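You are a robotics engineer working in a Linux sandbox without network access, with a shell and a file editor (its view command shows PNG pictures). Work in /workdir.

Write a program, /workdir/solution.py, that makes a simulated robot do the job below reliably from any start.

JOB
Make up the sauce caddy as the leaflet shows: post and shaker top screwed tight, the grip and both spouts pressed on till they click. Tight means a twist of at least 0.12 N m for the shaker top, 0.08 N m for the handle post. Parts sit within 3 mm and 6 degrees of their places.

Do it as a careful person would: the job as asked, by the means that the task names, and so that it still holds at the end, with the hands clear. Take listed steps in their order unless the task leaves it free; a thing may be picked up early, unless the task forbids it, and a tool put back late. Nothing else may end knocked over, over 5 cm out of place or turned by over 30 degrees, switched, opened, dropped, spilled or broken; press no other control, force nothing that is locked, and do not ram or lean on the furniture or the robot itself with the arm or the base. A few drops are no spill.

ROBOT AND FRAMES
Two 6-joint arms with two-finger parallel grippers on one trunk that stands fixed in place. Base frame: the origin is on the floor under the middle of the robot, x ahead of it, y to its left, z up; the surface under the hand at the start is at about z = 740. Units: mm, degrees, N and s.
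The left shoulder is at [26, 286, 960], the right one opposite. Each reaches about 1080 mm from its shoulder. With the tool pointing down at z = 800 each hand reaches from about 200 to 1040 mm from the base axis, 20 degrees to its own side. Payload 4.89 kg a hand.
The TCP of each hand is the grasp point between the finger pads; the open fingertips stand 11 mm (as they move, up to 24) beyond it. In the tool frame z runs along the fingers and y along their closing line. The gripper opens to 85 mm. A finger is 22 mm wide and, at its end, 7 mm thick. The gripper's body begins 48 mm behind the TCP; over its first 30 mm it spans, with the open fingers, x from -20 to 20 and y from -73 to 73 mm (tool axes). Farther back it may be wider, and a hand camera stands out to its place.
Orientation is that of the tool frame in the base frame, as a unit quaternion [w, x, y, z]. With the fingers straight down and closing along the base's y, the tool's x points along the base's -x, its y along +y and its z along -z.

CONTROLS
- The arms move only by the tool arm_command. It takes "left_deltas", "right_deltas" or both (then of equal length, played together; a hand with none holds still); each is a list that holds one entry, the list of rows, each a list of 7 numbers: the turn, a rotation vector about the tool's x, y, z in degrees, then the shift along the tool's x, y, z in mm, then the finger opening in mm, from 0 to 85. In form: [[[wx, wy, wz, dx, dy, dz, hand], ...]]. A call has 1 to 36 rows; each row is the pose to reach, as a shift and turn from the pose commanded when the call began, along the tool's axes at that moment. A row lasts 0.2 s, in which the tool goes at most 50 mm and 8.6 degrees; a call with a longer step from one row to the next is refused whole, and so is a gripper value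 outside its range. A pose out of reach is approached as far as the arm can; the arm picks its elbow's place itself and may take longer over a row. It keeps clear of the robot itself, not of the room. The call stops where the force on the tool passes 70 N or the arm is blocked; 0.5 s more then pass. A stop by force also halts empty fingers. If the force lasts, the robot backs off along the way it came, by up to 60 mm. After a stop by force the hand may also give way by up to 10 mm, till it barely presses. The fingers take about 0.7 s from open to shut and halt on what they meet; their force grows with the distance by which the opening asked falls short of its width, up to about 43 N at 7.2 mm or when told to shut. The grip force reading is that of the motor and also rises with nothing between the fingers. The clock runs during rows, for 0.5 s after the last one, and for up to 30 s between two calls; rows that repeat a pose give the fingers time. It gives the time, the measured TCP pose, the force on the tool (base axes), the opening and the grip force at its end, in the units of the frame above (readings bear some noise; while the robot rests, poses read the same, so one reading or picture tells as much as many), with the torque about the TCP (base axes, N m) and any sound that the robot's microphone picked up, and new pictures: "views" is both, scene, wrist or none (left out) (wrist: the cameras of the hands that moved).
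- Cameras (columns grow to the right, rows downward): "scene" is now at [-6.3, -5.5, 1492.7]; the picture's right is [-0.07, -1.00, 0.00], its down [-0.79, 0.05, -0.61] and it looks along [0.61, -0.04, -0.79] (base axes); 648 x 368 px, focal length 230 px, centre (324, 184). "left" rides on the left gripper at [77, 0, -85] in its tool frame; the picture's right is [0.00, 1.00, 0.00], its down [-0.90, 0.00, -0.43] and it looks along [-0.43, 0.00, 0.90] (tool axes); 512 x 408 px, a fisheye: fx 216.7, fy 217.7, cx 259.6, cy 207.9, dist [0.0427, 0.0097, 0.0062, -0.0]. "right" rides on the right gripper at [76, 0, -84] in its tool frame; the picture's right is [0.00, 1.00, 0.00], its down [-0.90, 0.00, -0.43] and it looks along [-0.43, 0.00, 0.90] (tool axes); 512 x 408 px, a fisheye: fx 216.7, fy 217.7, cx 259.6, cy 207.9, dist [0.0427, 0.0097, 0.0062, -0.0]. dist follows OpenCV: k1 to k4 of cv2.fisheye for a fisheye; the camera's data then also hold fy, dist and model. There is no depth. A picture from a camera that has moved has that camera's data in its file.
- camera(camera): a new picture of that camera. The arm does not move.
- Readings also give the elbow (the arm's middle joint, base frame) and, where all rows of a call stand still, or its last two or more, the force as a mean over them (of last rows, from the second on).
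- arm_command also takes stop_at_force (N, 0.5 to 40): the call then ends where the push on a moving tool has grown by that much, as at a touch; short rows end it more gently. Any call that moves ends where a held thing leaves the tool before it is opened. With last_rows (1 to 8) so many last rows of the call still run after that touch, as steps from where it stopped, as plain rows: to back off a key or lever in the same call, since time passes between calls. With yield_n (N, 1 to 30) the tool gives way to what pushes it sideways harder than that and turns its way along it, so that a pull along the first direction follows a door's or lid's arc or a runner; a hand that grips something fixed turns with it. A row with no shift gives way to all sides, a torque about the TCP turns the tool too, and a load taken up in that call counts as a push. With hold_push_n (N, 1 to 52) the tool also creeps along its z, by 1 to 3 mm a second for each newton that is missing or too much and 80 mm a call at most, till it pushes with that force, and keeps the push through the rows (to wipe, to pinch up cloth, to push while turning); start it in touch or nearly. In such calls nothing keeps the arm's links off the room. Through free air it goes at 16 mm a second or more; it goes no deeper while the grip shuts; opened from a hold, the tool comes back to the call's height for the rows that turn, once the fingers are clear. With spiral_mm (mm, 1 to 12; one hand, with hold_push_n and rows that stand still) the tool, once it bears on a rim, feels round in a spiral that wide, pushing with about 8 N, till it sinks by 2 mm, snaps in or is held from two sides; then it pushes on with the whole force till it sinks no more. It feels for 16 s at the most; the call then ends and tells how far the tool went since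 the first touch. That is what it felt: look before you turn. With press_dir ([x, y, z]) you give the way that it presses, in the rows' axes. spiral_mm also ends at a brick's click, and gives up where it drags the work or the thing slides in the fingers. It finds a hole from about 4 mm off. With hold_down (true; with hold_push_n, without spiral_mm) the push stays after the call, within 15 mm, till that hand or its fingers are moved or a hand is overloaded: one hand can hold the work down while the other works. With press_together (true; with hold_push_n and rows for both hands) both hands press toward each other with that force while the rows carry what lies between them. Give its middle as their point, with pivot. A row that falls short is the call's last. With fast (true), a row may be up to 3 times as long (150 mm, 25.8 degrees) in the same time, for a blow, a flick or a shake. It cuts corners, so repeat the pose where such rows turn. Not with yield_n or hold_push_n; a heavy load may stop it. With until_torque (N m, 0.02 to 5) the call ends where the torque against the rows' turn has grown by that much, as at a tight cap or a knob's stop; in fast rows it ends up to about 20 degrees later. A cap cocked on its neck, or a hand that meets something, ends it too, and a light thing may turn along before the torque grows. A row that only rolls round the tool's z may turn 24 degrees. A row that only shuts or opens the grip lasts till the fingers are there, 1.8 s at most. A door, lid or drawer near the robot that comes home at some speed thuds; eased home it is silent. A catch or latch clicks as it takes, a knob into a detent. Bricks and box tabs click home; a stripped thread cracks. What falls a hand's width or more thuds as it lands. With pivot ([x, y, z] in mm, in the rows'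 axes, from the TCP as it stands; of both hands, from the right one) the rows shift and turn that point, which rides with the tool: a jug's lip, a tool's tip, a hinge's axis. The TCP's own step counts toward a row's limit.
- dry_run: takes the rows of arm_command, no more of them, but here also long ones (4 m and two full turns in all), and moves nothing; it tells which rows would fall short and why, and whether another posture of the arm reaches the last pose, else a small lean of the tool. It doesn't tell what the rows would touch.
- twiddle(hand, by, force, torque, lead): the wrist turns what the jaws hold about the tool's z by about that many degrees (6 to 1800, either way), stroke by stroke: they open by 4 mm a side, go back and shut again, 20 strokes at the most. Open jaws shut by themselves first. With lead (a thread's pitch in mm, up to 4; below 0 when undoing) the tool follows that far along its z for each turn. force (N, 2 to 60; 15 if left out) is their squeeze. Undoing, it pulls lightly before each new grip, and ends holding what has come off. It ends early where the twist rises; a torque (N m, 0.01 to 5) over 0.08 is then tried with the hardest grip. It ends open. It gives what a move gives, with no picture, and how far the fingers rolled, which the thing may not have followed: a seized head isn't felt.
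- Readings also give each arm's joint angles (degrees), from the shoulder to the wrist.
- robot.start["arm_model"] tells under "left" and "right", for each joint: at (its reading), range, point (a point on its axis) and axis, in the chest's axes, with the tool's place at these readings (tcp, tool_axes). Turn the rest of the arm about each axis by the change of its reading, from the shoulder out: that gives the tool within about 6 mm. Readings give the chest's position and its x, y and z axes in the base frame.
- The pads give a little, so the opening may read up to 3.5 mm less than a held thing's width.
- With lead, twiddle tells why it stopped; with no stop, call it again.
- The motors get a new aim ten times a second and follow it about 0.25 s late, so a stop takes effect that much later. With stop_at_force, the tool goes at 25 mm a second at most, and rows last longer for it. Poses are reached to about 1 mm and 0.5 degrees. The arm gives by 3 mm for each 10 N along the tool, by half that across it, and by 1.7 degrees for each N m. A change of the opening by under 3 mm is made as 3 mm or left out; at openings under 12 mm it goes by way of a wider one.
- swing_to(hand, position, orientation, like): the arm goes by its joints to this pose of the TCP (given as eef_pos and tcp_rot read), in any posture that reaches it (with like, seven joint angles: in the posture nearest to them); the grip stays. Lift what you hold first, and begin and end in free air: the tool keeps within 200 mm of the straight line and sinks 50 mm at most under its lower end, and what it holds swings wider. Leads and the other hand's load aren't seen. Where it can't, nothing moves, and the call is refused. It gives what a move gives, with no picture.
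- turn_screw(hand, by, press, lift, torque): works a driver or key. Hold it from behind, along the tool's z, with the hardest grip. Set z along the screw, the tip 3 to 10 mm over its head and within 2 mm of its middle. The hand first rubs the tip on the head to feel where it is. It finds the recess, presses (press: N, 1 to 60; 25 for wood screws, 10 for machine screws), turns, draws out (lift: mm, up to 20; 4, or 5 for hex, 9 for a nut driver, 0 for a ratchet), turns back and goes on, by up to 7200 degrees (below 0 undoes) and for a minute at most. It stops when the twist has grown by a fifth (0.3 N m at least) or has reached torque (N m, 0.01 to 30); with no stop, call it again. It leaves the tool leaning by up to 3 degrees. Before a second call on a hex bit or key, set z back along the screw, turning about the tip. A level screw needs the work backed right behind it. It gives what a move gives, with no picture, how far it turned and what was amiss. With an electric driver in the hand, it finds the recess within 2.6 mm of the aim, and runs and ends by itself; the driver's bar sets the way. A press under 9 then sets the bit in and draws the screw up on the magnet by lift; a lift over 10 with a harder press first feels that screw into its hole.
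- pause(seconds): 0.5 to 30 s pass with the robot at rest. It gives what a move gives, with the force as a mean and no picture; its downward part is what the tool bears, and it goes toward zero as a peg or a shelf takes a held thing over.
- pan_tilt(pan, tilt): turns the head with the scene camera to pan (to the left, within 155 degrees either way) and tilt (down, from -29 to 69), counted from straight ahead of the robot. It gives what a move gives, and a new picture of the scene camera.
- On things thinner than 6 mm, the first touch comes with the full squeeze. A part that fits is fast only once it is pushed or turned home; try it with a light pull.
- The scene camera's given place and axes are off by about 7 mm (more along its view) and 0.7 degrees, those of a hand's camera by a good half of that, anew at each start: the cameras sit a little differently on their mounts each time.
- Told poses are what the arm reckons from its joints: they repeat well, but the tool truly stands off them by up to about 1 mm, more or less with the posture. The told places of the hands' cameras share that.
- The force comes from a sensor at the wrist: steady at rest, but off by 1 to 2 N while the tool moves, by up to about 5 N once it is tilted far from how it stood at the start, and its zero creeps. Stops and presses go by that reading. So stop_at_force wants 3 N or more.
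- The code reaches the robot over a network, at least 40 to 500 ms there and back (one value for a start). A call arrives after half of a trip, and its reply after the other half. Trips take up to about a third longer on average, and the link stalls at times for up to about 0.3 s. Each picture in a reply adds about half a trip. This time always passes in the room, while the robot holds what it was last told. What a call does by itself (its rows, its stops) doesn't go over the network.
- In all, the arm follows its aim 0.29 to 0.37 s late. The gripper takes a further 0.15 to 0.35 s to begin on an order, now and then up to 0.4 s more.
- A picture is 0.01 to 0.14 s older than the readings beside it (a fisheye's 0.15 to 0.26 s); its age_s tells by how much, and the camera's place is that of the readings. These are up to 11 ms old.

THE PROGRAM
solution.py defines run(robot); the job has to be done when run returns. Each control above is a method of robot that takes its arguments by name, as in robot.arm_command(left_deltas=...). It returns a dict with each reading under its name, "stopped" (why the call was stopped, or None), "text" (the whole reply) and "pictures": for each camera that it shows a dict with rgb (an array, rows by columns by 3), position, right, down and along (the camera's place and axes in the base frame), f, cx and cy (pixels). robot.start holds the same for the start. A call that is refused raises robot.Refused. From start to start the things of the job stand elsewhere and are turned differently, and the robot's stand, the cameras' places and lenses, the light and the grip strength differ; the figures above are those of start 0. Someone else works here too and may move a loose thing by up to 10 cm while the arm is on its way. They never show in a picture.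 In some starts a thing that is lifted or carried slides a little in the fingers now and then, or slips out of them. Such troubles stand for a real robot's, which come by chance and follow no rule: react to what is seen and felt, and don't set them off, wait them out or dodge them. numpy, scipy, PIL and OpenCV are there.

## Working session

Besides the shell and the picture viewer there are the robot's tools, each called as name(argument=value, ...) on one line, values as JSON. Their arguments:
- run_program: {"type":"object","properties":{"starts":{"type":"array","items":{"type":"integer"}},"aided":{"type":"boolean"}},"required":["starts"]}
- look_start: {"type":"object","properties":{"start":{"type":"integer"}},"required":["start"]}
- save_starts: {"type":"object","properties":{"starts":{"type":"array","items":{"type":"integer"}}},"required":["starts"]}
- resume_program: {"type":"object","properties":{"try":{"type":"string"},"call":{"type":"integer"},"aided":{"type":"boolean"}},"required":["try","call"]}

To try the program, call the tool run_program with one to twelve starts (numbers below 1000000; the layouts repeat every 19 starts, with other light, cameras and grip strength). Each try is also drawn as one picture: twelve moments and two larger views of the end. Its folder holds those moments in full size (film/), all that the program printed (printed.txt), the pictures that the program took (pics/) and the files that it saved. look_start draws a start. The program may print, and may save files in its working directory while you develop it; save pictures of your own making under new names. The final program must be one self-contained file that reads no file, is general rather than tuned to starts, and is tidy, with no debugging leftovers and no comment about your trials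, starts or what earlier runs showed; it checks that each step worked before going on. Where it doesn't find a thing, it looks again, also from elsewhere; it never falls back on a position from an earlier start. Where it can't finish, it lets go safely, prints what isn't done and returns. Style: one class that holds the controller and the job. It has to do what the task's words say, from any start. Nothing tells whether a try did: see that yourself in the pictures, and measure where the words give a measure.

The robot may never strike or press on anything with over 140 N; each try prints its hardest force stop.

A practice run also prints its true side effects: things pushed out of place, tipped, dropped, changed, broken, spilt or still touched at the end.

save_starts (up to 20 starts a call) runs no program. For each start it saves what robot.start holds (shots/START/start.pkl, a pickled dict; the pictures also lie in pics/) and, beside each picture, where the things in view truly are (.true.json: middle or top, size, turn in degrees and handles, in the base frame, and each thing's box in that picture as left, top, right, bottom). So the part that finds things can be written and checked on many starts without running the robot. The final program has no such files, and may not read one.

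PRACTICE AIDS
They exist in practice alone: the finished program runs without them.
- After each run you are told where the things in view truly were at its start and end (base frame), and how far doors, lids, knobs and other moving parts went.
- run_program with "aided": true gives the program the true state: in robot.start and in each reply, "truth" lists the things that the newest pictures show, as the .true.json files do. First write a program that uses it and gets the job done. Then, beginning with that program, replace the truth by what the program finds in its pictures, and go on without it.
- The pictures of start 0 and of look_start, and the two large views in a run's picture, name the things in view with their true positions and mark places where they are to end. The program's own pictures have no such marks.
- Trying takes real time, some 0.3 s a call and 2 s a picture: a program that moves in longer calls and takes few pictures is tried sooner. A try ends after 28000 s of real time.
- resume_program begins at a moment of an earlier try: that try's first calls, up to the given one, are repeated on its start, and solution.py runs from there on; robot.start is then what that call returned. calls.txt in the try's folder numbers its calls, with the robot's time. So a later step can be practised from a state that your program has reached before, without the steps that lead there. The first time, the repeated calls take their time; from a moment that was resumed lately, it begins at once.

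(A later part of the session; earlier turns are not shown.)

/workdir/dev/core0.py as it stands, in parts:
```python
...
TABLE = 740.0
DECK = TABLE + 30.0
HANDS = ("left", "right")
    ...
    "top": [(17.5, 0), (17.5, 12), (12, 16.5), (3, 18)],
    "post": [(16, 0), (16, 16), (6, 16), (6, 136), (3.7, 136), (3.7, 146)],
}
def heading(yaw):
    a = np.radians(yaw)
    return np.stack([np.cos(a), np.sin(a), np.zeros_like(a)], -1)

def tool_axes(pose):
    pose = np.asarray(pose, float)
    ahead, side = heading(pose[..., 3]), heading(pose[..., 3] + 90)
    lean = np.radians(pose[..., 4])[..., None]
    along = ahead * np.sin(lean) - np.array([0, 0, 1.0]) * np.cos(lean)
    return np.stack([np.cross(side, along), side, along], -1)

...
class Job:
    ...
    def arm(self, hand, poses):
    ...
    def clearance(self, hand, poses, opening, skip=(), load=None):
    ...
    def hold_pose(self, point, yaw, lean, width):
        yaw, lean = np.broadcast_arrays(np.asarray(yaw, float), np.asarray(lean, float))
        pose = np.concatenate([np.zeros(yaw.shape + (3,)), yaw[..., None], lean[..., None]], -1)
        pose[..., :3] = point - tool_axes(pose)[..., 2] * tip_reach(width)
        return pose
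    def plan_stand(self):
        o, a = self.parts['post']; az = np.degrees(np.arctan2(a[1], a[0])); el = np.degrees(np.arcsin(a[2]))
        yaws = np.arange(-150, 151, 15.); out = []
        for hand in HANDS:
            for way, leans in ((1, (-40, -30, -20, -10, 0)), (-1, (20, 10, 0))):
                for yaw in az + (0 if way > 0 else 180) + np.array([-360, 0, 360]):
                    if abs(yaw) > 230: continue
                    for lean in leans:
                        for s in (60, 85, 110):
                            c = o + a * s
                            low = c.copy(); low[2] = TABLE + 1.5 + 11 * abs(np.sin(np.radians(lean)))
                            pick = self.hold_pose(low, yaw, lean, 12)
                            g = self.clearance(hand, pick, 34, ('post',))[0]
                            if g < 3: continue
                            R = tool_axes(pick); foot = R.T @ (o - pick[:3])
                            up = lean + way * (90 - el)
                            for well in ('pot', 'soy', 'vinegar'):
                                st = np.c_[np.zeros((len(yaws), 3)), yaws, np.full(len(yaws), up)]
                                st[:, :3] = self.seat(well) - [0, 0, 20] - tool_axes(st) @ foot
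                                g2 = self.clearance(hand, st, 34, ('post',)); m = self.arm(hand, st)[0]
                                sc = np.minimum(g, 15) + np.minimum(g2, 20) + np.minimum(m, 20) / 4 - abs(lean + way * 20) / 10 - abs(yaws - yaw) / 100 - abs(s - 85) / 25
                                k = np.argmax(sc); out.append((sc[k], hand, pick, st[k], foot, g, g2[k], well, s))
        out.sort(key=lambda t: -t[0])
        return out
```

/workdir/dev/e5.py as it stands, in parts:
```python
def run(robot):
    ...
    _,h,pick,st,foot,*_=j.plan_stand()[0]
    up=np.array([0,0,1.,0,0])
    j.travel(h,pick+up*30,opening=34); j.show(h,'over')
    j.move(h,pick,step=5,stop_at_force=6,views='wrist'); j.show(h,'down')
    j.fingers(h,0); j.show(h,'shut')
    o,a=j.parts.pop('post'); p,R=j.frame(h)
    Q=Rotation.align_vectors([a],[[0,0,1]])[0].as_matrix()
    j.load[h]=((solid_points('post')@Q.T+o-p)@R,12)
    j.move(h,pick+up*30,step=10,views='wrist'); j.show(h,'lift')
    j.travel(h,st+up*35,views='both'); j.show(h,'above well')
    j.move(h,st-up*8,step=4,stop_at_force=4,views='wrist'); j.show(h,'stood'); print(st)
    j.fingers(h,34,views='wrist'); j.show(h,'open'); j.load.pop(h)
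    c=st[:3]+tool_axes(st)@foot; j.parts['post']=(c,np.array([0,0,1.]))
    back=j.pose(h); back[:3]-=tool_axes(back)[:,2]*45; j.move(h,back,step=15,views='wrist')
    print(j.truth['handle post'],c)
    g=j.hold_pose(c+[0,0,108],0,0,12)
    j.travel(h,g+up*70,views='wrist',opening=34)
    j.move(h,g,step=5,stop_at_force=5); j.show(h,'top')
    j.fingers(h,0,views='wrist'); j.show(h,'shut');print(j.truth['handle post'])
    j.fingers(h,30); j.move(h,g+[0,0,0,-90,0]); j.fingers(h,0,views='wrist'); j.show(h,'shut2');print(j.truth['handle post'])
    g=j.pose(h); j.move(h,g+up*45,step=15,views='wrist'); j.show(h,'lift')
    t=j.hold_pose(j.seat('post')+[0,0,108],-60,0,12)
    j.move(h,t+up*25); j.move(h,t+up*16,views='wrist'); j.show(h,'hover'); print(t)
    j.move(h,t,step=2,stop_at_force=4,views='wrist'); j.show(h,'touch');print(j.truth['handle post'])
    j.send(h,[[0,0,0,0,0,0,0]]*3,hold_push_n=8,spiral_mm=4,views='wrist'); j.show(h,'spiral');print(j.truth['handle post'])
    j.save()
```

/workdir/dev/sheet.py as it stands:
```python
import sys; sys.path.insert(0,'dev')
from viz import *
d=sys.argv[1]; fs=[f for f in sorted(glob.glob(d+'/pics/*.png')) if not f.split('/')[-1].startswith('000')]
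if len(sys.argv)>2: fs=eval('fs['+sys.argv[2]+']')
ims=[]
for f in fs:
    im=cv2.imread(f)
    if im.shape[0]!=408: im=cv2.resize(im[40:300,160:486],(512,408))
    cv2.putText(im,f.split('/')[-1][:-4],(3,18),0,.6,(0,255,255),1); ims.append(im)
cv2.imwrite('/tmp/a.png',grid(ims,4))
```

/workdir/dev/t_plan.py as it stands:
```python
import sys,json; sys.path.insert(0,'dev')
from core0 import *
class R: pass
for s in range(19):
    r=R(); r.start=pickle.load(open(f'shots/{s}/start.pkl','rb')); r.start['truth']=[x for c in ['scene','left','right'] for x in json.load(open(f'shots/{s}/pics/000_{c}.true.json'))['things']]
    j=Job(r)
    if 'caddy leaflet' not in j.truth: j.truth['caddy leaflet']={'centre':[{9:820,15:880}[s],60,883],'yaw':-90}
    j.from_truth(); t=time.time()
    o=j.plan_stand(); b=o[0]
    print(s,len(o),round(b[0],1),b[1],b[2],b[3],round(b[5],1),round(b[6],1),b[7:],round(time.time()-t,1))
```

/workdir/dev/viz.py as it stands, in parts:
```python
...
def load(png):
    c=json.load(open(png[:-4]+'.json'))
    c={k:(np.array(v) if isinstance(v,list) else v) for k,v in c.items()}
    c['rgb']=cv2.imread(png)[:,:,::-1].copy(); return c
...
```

View /tmp/a.png

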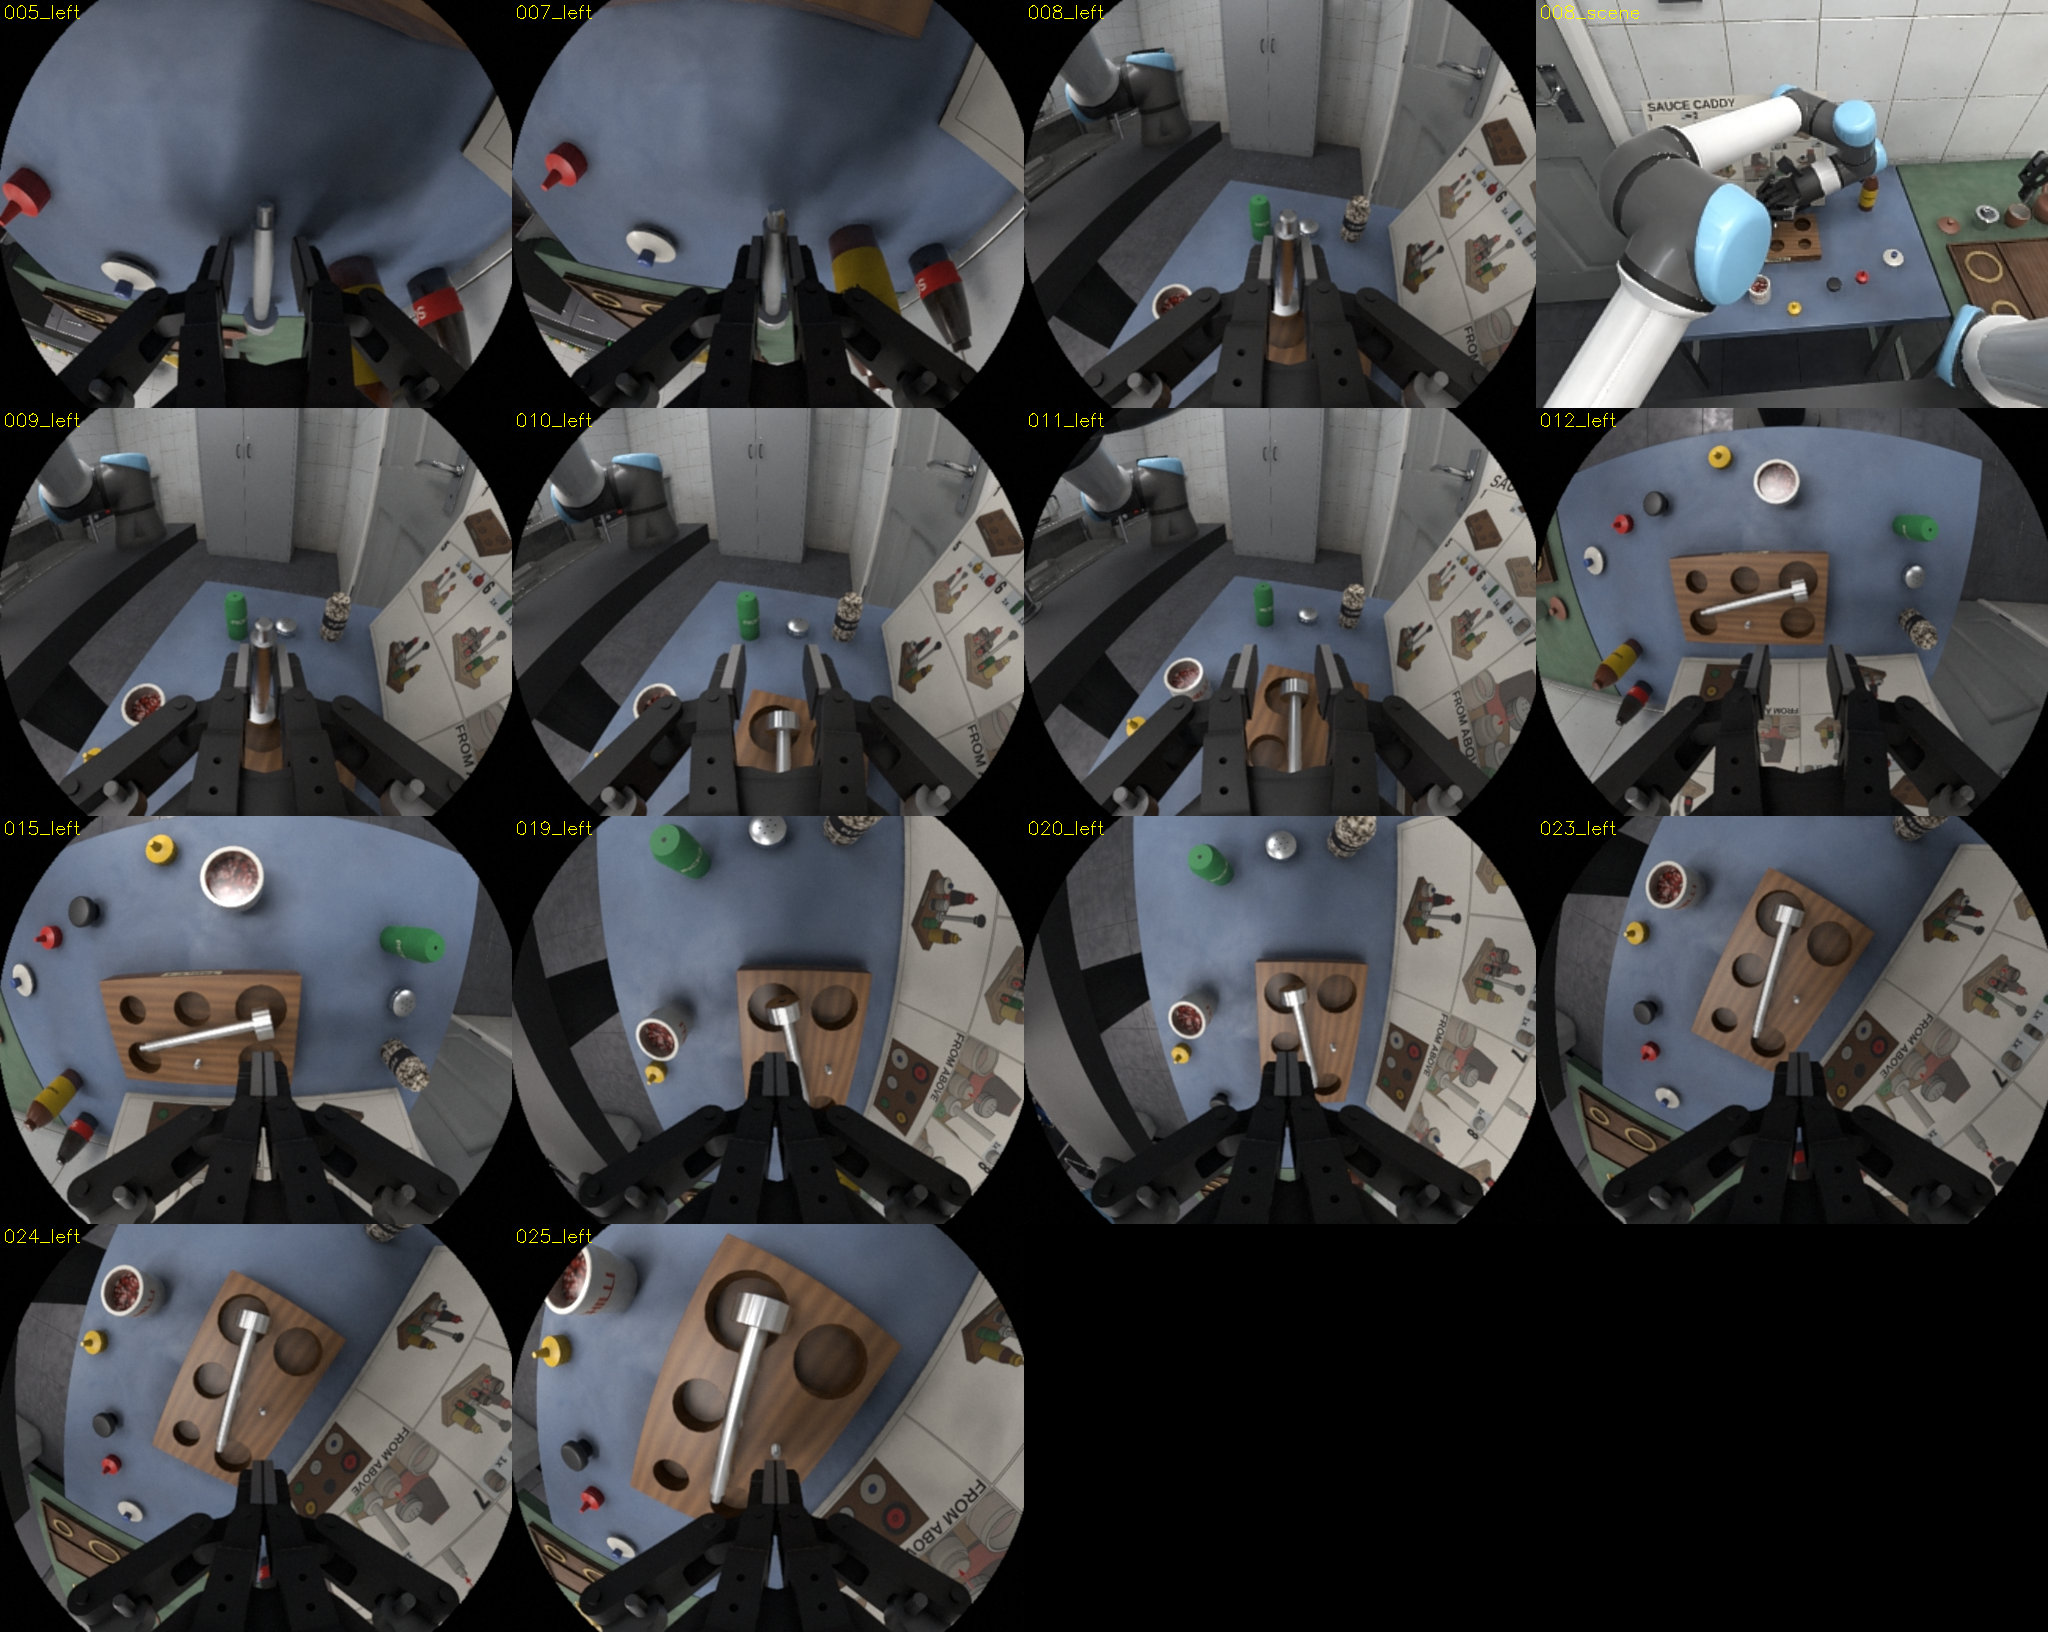

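```bash
cd /workdir; python3 - <<'EOF'
s=open('dev/core0.py').read()
s=s.replace('(6, 16), (6, 136), (3.7, 136), (3.7, 146)','(7, 16), (7, 136), (4, 136), (4, 146)')
i=s.index('    def plan_stand')
s=s[:i]+'''    def plan_stand(self):
        o, a = self.parts['post']; az = np.degrees(np.arctan2(a[1], a[0])); el = np.degrees(np.arcsin(a[2]))
        yaws = np.arange(-150, 151, 20.); picks = []; out = []
        for hand in HANDS:
            for way, leans in ((1, (-45, -35, -25, -15, 0)), (-1, (25, 15, 0))):
                for yaw in az + (0 if way > 0 else 180) + np.array([-360, 0, 360]):
                    if abs(yaw) > 230: continue
                    for lean in leans:
                        for s in (42, 50, 58):
                            low = o + a * s; low[2] = TABLE + 1.5 + 11 * abs(np.sin(np.radians(lean)))
                            pick = self.hold_pose(low, yaw, lean, 14)
                            g = self.clearance(hand, pick, 30, ('post',))[0]
                            if g > 1: picks.append((min(g, 15) - abs(s - 50) / 4, hand, way, pick, g, s))
        picks.sort(key=lambda t: -t[0])
        x, y, cy = self.caddy
        spots = [np.array([x, y, DECK]) + u * heading(cy) + 6 * heading(cy + 90) for u in (-31, 31)]
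        for sc0, hand, way, pick, g, s in picks[:40]:
            foot = tool_axes(pick).T @ (o - pick[:3]); up = pick[4] + way * (90 - el)
            for i, spot in enumerate(spots):
                st = np.c_[np.zeros((len(yaws), 3)), yaws, np.full(len(yaws), up)]
                st[:, :3] = spot - tool_axes(st) @ foot
                g2 = self.clearance(hand, st, 34, ('post',)); m = self.arm(hand, st)[0]
                sc = sc0 + np.minimum(g2, 15) + np.minimum(m, 20) / 4 - abs(yaws - pick[3]) / 100
                k = np.argmax(sc); out.append((sc[k], hand, pick, st[k], foot, g, g2[k], i, s))
        out.sort(key=lambda t: -t[0])
        return out
'''
open('dev/core0.py','w').write(s)
EOF
sed -i 's/b=o\[0\]/b=o[0] if o else print(s,"none")\n    if not o: continue/' dev/t_plan.py; python3 dev/t_plan.py
```

```text
0 none
1 80 34.9 right [ 430.8  -267.32  766.45  -98.    -45.  ] [598.46 -73.01 835.94 -90.    50.  ] 30.0 20.3 (0, 50) 0.7
2 58 34.3 right [ 705.89 -367.53  767.7   123.    -35.  ] [704.42  19.5  832.6   50.    60.  ] 24.9 17.7 (0, 50) 0.5
3 56 30.0 left [ 633.65 -202.    768.16 -180.    -25.  ] [692.72  12.25 828.9  -50.    70.  ] 11.9 14.3 (0, 50) 0.6
4 80 34.4 left [ 595.5  -164.31  767.8   -67.     15.  ] [607.37  73.98 824.97 -90.   -80.  ] 15.4 15.0 (0, 50) 0.7
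5 80 34.5 right [ 584.98 -206.16  767.7   179.    -35.  ] [735.77 -87.41 832.6  130.    60.  ] 26.6 20.0 (1, 50) 0.7
6 54 34.9 right [ 681.67 -200.63  767.7   -22.    -35.  ] [601.38 -32.25 832.6  -10.    60.  ] 20.0 25.1 (0, 50) 0.6
7 60 34.7 left [ 431.73 -318.3   766.45 -183.    -45.  ] [ 418.54  -68.23  835.94 -150.     50.  ] 29.3 30.0 (1, 50) 0.6
8 80 34.7 right [338.28  49.76 766.45 157.   -45.  ] [493.11   4.87 835.94 130.    50.  ] 17.4 30.0 (1, 50) 0.7
9 80 34.5 right [ 507.57  -23.87  767.7  -137.    -35.  ] [652.08 -34.92 832.6  -90.    60.  ] 25.0 17.7 (1, 50) 0.8
10 80 32.4 right [ 506.85 -234.68  768.16   77.     25.  ] [439.84 -55.51 828.9   70.   -70.  ] 12.5 28.6 (0, 50) 0.7
11 80 34.8 left [ 542.77  -43.67  766.45 -131.    -45.  ] [ 728.21   20.61  835.85 -110.     50.  ] 30.0 20.5 (0, 50) 0.9
12 66 34.9 right [ 482.87 -246.19  766.45  -57.    -45.  ] [665.92  -4.5  835.94 -50.    50.  ] 30.0 30.0 (0, 50) 0.6
13 32 27.5 left [ 652.19 -155.21  767.8  -158.     15.  ] [577.87   5.85 817.03 -90.   -80.  ] 12.6 20.2 (1, 42) 0.4
14 18 27.3 right [ 715.38 -258.36  768.16    1.    -25.  ] [ 705.51 -134.78  820.96  110.     70.  ] 12.5 16.2 (1, 42) 0.3
15 80 34.6 right [ 611.87 -197.41  767.7   171.    -35.  ] [666.42 -72.07 832.6  130.    60.  ] 17.6 17.7 (0, 50) 0.8
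16 32 35.0 right [ 676.49 -390.09  768.16   34.    -25.  ] [678.94 -52.12 829.15  30.    69.  ] 20.7 16.3 (0, 50) 0.4
17 80 34.9 right [ 486.09 -217.95  766.45  -60.    -45.  ] [664.65 -51.17 837.17 -70.    45.  ] 30.0 30.0 (1, 50) 0.6
18 32 26.7 right [ 864.61 -202.19  766.45  168.    -45.  ] [727.2  -53.94 835.94 130.    50.  ] 7.1 27.4 (1, 50) 0.4
```

```bash
cd /workdir; python3 -c "
import pickle
for r in pickle.load(open('runs/007_start0/log.pkl','rb'))[:7]:
    print(r['time_s'],[ (x['centre'],x['yaw'],x['tilt']) for x in r['truth'] if x['name']=='handle post'])
"
python3 - <<'EOF'
s=open('/workdir/dev/core0.py').read()
s=s.replace("for s in (42, 50, 58):","for s in (40, 50, 60, 72, 85, 100):").replace("picks[:40]","picks[:60]")
open('/workdir/dev/core0.py','w').write(s)
EOF
python3 dev/t_plan.py | head -1
```

```text
0.0 [([566.0, -269.0, 751.0], 98.0, 95)]
12.2 [([566.0, -269.0, 751.0], 98.0, 95)]
15.2 [([566.0, -268.0, 780.0], 81.0, 91)]
19.1 [([499.0, 61.0, 860.0], -74.0, 9)]
21.1 [([498.0, 62.0, 841.0], -74.0, 9)]
22.4 [([525.0, -4.0, 776.0], -167.0, 90)]
23.9 [([525.0, -4.0, 776.0], -167.0, 90)]
0 52 26.2 left [ 561.95 -240.16  766.45   98.    -45.  ] [536.     2.07 870.67  90.    50.  ] 17.2 30.0 (0, 85) 0.5
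```

```bash
cd /workdir; sed -i "s/j.show(h,'stood'); print(st)/j.show(h,'stood'); print(st,j.truth['handle post'])/; s/j.show(h,'lift')/j.show(h,'lift'); print(j.truth['handle post'])/; s/c+\[0,0,108\]/c+[0,0,110]/; s/j.seat('post')+\[0,0,108\]/j.seat('post')+[0,0,110]/; s/g+up\*45/g+up*20/" dev/e5.py
python3 - <<'EOF'
s=open('/workdir/dev/e5.py').read()
s=s.replace("    print(j.truth['handle post'],c)\n","    print(j.truth['handle post'],c)\n    c[:2]=j.truth['handle post']['centre'][:2]\n")
open('/workdir/dev/e5.py','w').write(s)
EOF
cat dev/core0.py dev/e5.py > solution.py
```

```text
(no output)
```

run_program(starts=[0], aided=true)

```text
start 0: the program ran to its end; ended at 63 s after 21 calls; force stops 0; side effects: sc post is still touched; picture: runs/008_start0/film.png
truly, at the start (base frame, mm): wooden caddy middle [530.0, -11.0, 761.0], turned -90.0 degrees; soy bottle middle [740.0, -281.0, 794.0], turned -55.0 degrees; vinegar bottle middle [633.0, -261.0, 799.0], turned 88.0 degrees; chilli pot middle [384.0, 34.0, 766.0], turned -115.0 degrees; pepper shaker middle [565.0, 235.0, 776.0], turned 20.0 degrees; toothpick holder middle [425.0, 200.0, 776.0], turned 49.0 degrees; chilli pot lid middle [457.0, -292.0, 754.0], turned -19.0 degrees; handle post middle [566.0, -269.0, 751.0], turned 98.0 degrees; handle grip middle [390.0, -135.0, 753.0], turned -117.0 degrees; red spout middle [408.0, -205.0, 756.0], turned 28.0 degrees; yellow spout middle [342.0, -40.0, 756.0], turned -79.0 degrees; shaker top middle [495.0, 226.0, 749.0], turned -170.0 degrees; caddy leaflet middle [712.0, 62.0, 883.0], turned -88.0 degrees; clay lid middle [545.0, -463.0, 754.0], turned -90.0 degrees; tea strainer middle [545.0, -550.0, 765.0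], turned -90.0 degrees; clay cup middle [545.0, -636.0, 765.0], turned -90.0 degrees
truly, at the end (base frame, mm): wooden caddy middle [541.0, -9.0, 761.0], turned -96.0 degrees; soy bottle middle [740.0, -281.0, 794.0], turned -55.0 degrees; vinegar bottle middle [633.0, -261.0, 799.0], turned 88.0 degrees; chilli pot middle [384.0, 34.0, 766.0], turned -115.0 degrees; pepper shaker middle [565.0, 235.0, 776.0], turned 20.0 degrees; toothpick holder middle [425.0, 200.0, 776.0], turned 49.0 degrees; chilli pot lid middle [457.0, -292.0, 754.0], turned -19.0 degrees; handle post middle [570.0, -12.0, 847.0], turned -66.0 degrees; handle grip middle [390.0, -135.0, 753.0], turned -117.0 degrees; red spout middle [408.0, -205.0, 756.0], turned 28.0 degrees; yellow spout middle [342.0, -40.0, 756.0], turned -79.0 degrees; shaker top middle [495.0, 226.0, 749.0], turned -170.0 degrees; caddy leaflet middle [712.0, 62.0, 883.0], turned -88.0 degrees; tea strainer middle [545.0, -550.0, 765.0], turned -90.0 degrees; tea tray middle [360.0, -605.0, 747.0], turned 0.0 degrees; clay lid middle [545.0, -463.0, 754.0], turned -90.0 degrees
ove well t 19.6 left [535.3    2.7  904.1   90.19  49.76] F [0.5, 0.5, -0.3] T [-0.1, 0.1, 0.12] w 12.8 ff 42.8 {} 
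stood t 22.5 left [535.9    2.6  870.5   90.21  49.83] F [0.7, 0.9, 1.4] T [-0.08, 0.14, 0.17] w 12.8 ff 42.1 {} stopped in row 11 (left hand): the force on the tool changed by as much as was asked; the commanded pose now l
[535.89   2.3  870.67  90.    50.  ] {'name': 'handle post', 'centre': [536.0, 20.0, 843.0], 'size': [32.0, 32.0, 146.0], 'yaw': -90.0, 'tilt': 1, 'foot_top_z': [770.0, 916.0]}
open t 23.8 left [535.9    2.6  870.5   90.21  49.83] F [0.6, 0.5, 0.6] T [-0.07, 0.1, 0.14] w 33.6 ff 0.1 {} 
{'name': 'handle post', 'centre': [535.0, 21.0, 843.0], 'size': [32.0, 32.0, 146.0], 'yaw': -90.0, 'tilt': 0, 'foot_top_z': [770.0, 916.0]} [535.89  20.23 770.  ]
top t 32.6 left [534.7   20.9  904.1   -0.11  -0.11] F [0.2, -0.1, 0.5] T [0.01, 0.01, 0.01] w 33.6 ff 0.1 {} 
shut t 34.1 left [534.7   21.   904.1   -0.11  -0.11] F [0.1, -0.5, 0.5] T [0.01, -0.03, 0.01] w 12.8 ff 42.7 {} 
{'name': 'handle post', 'centre': [535.0, 21.0, 843.0], 'size': [32.0, 32.0, 146.0], 'yaw': -90.0, 'tilt': 0, 'foot_top_z': [770.0, 916.0]}
shut2 t 39.9 left [534.8   20.9  904.2  -89.84  -0.16] F [0.2, -0.2, 0.4] T [0.01, 0.02, 0.01] w 12.8 ff 43.0 {} 
{'name': 'handle post', 'centre': [535.0, 21.0, 843.0], 'size': [32.0, 32.0, 146.0], 'yaw': -90.0, 'tilt': 0, 'foot_top_z': [770.0, 916.0]}
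lift t 41.0 left [534.6   20.8  924.2  -89.84  -0.16] F [0.1, -0.2, -1.8] T [0.02, 0.0, 0.0] w 12.8 ff 43.0 {} 
{'name': 'handle post', 'centre': [535.0, 21.0, 863.0], 'size': [32.0, 32.0, 146.0], 'yaw': -90.0, 'tilt': 0, 'foot_top_z': [790.0, 936.0]}
hover t 43.3 left [559.9  -10.   921.2  -60.1    0.11] F [0.0, -0.2, -0.7] T [0.02, -0.01, 0.01] w 12.8 ff 42.2 {} 
[560.05 -10.64 904.3  -60.     0.  ]
touch t 45.8 left [560.3  -10.9  908.4  -60.1    0.11] F [-0.2, 0.6, 0.8] T [-0.03, -0.07, 0.02] w 12.8 ff 42.8 {} stopped in row 9 (left hand): the force on the tool changed by as much as was asked; the commanded pose now li
{'name': 'handle post', 'centre': [560.0, -11.0, 847.0], 'size': [32.0, 32.0, 146.0], 'yaw': -61.0, 'tilt': 0, 'foot_top_z': [774.0, 920.0]}
spiral t 63.1 left [570.2  -11.5  907.8  -61.02   0.2 ] F [4.0, -2.6, 3.8] T [0.02, -0.03, 0.02] w 12.8 ff 42.4 {'the left tool went since the first touch': [9.8, -0.9, -0.6]} 
{'name': 'handle post', 'centre': [570.0, -12.0, 847.0], 'size': [32.0, 32.0, 146.0], 'yaw': -66.0, 'tilt': 0, 'foot_top_z': [774.0, 920.0]}
```

```bash
cd /workdir; d=$(ls -d runs/* | tail -1); tail -3 $d/calls.txt; python3 dev/sheet.py $d
```

```text
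19 43.3 s arm_command
20 45.8 s arm_command
21 63.1 s arm_command
```

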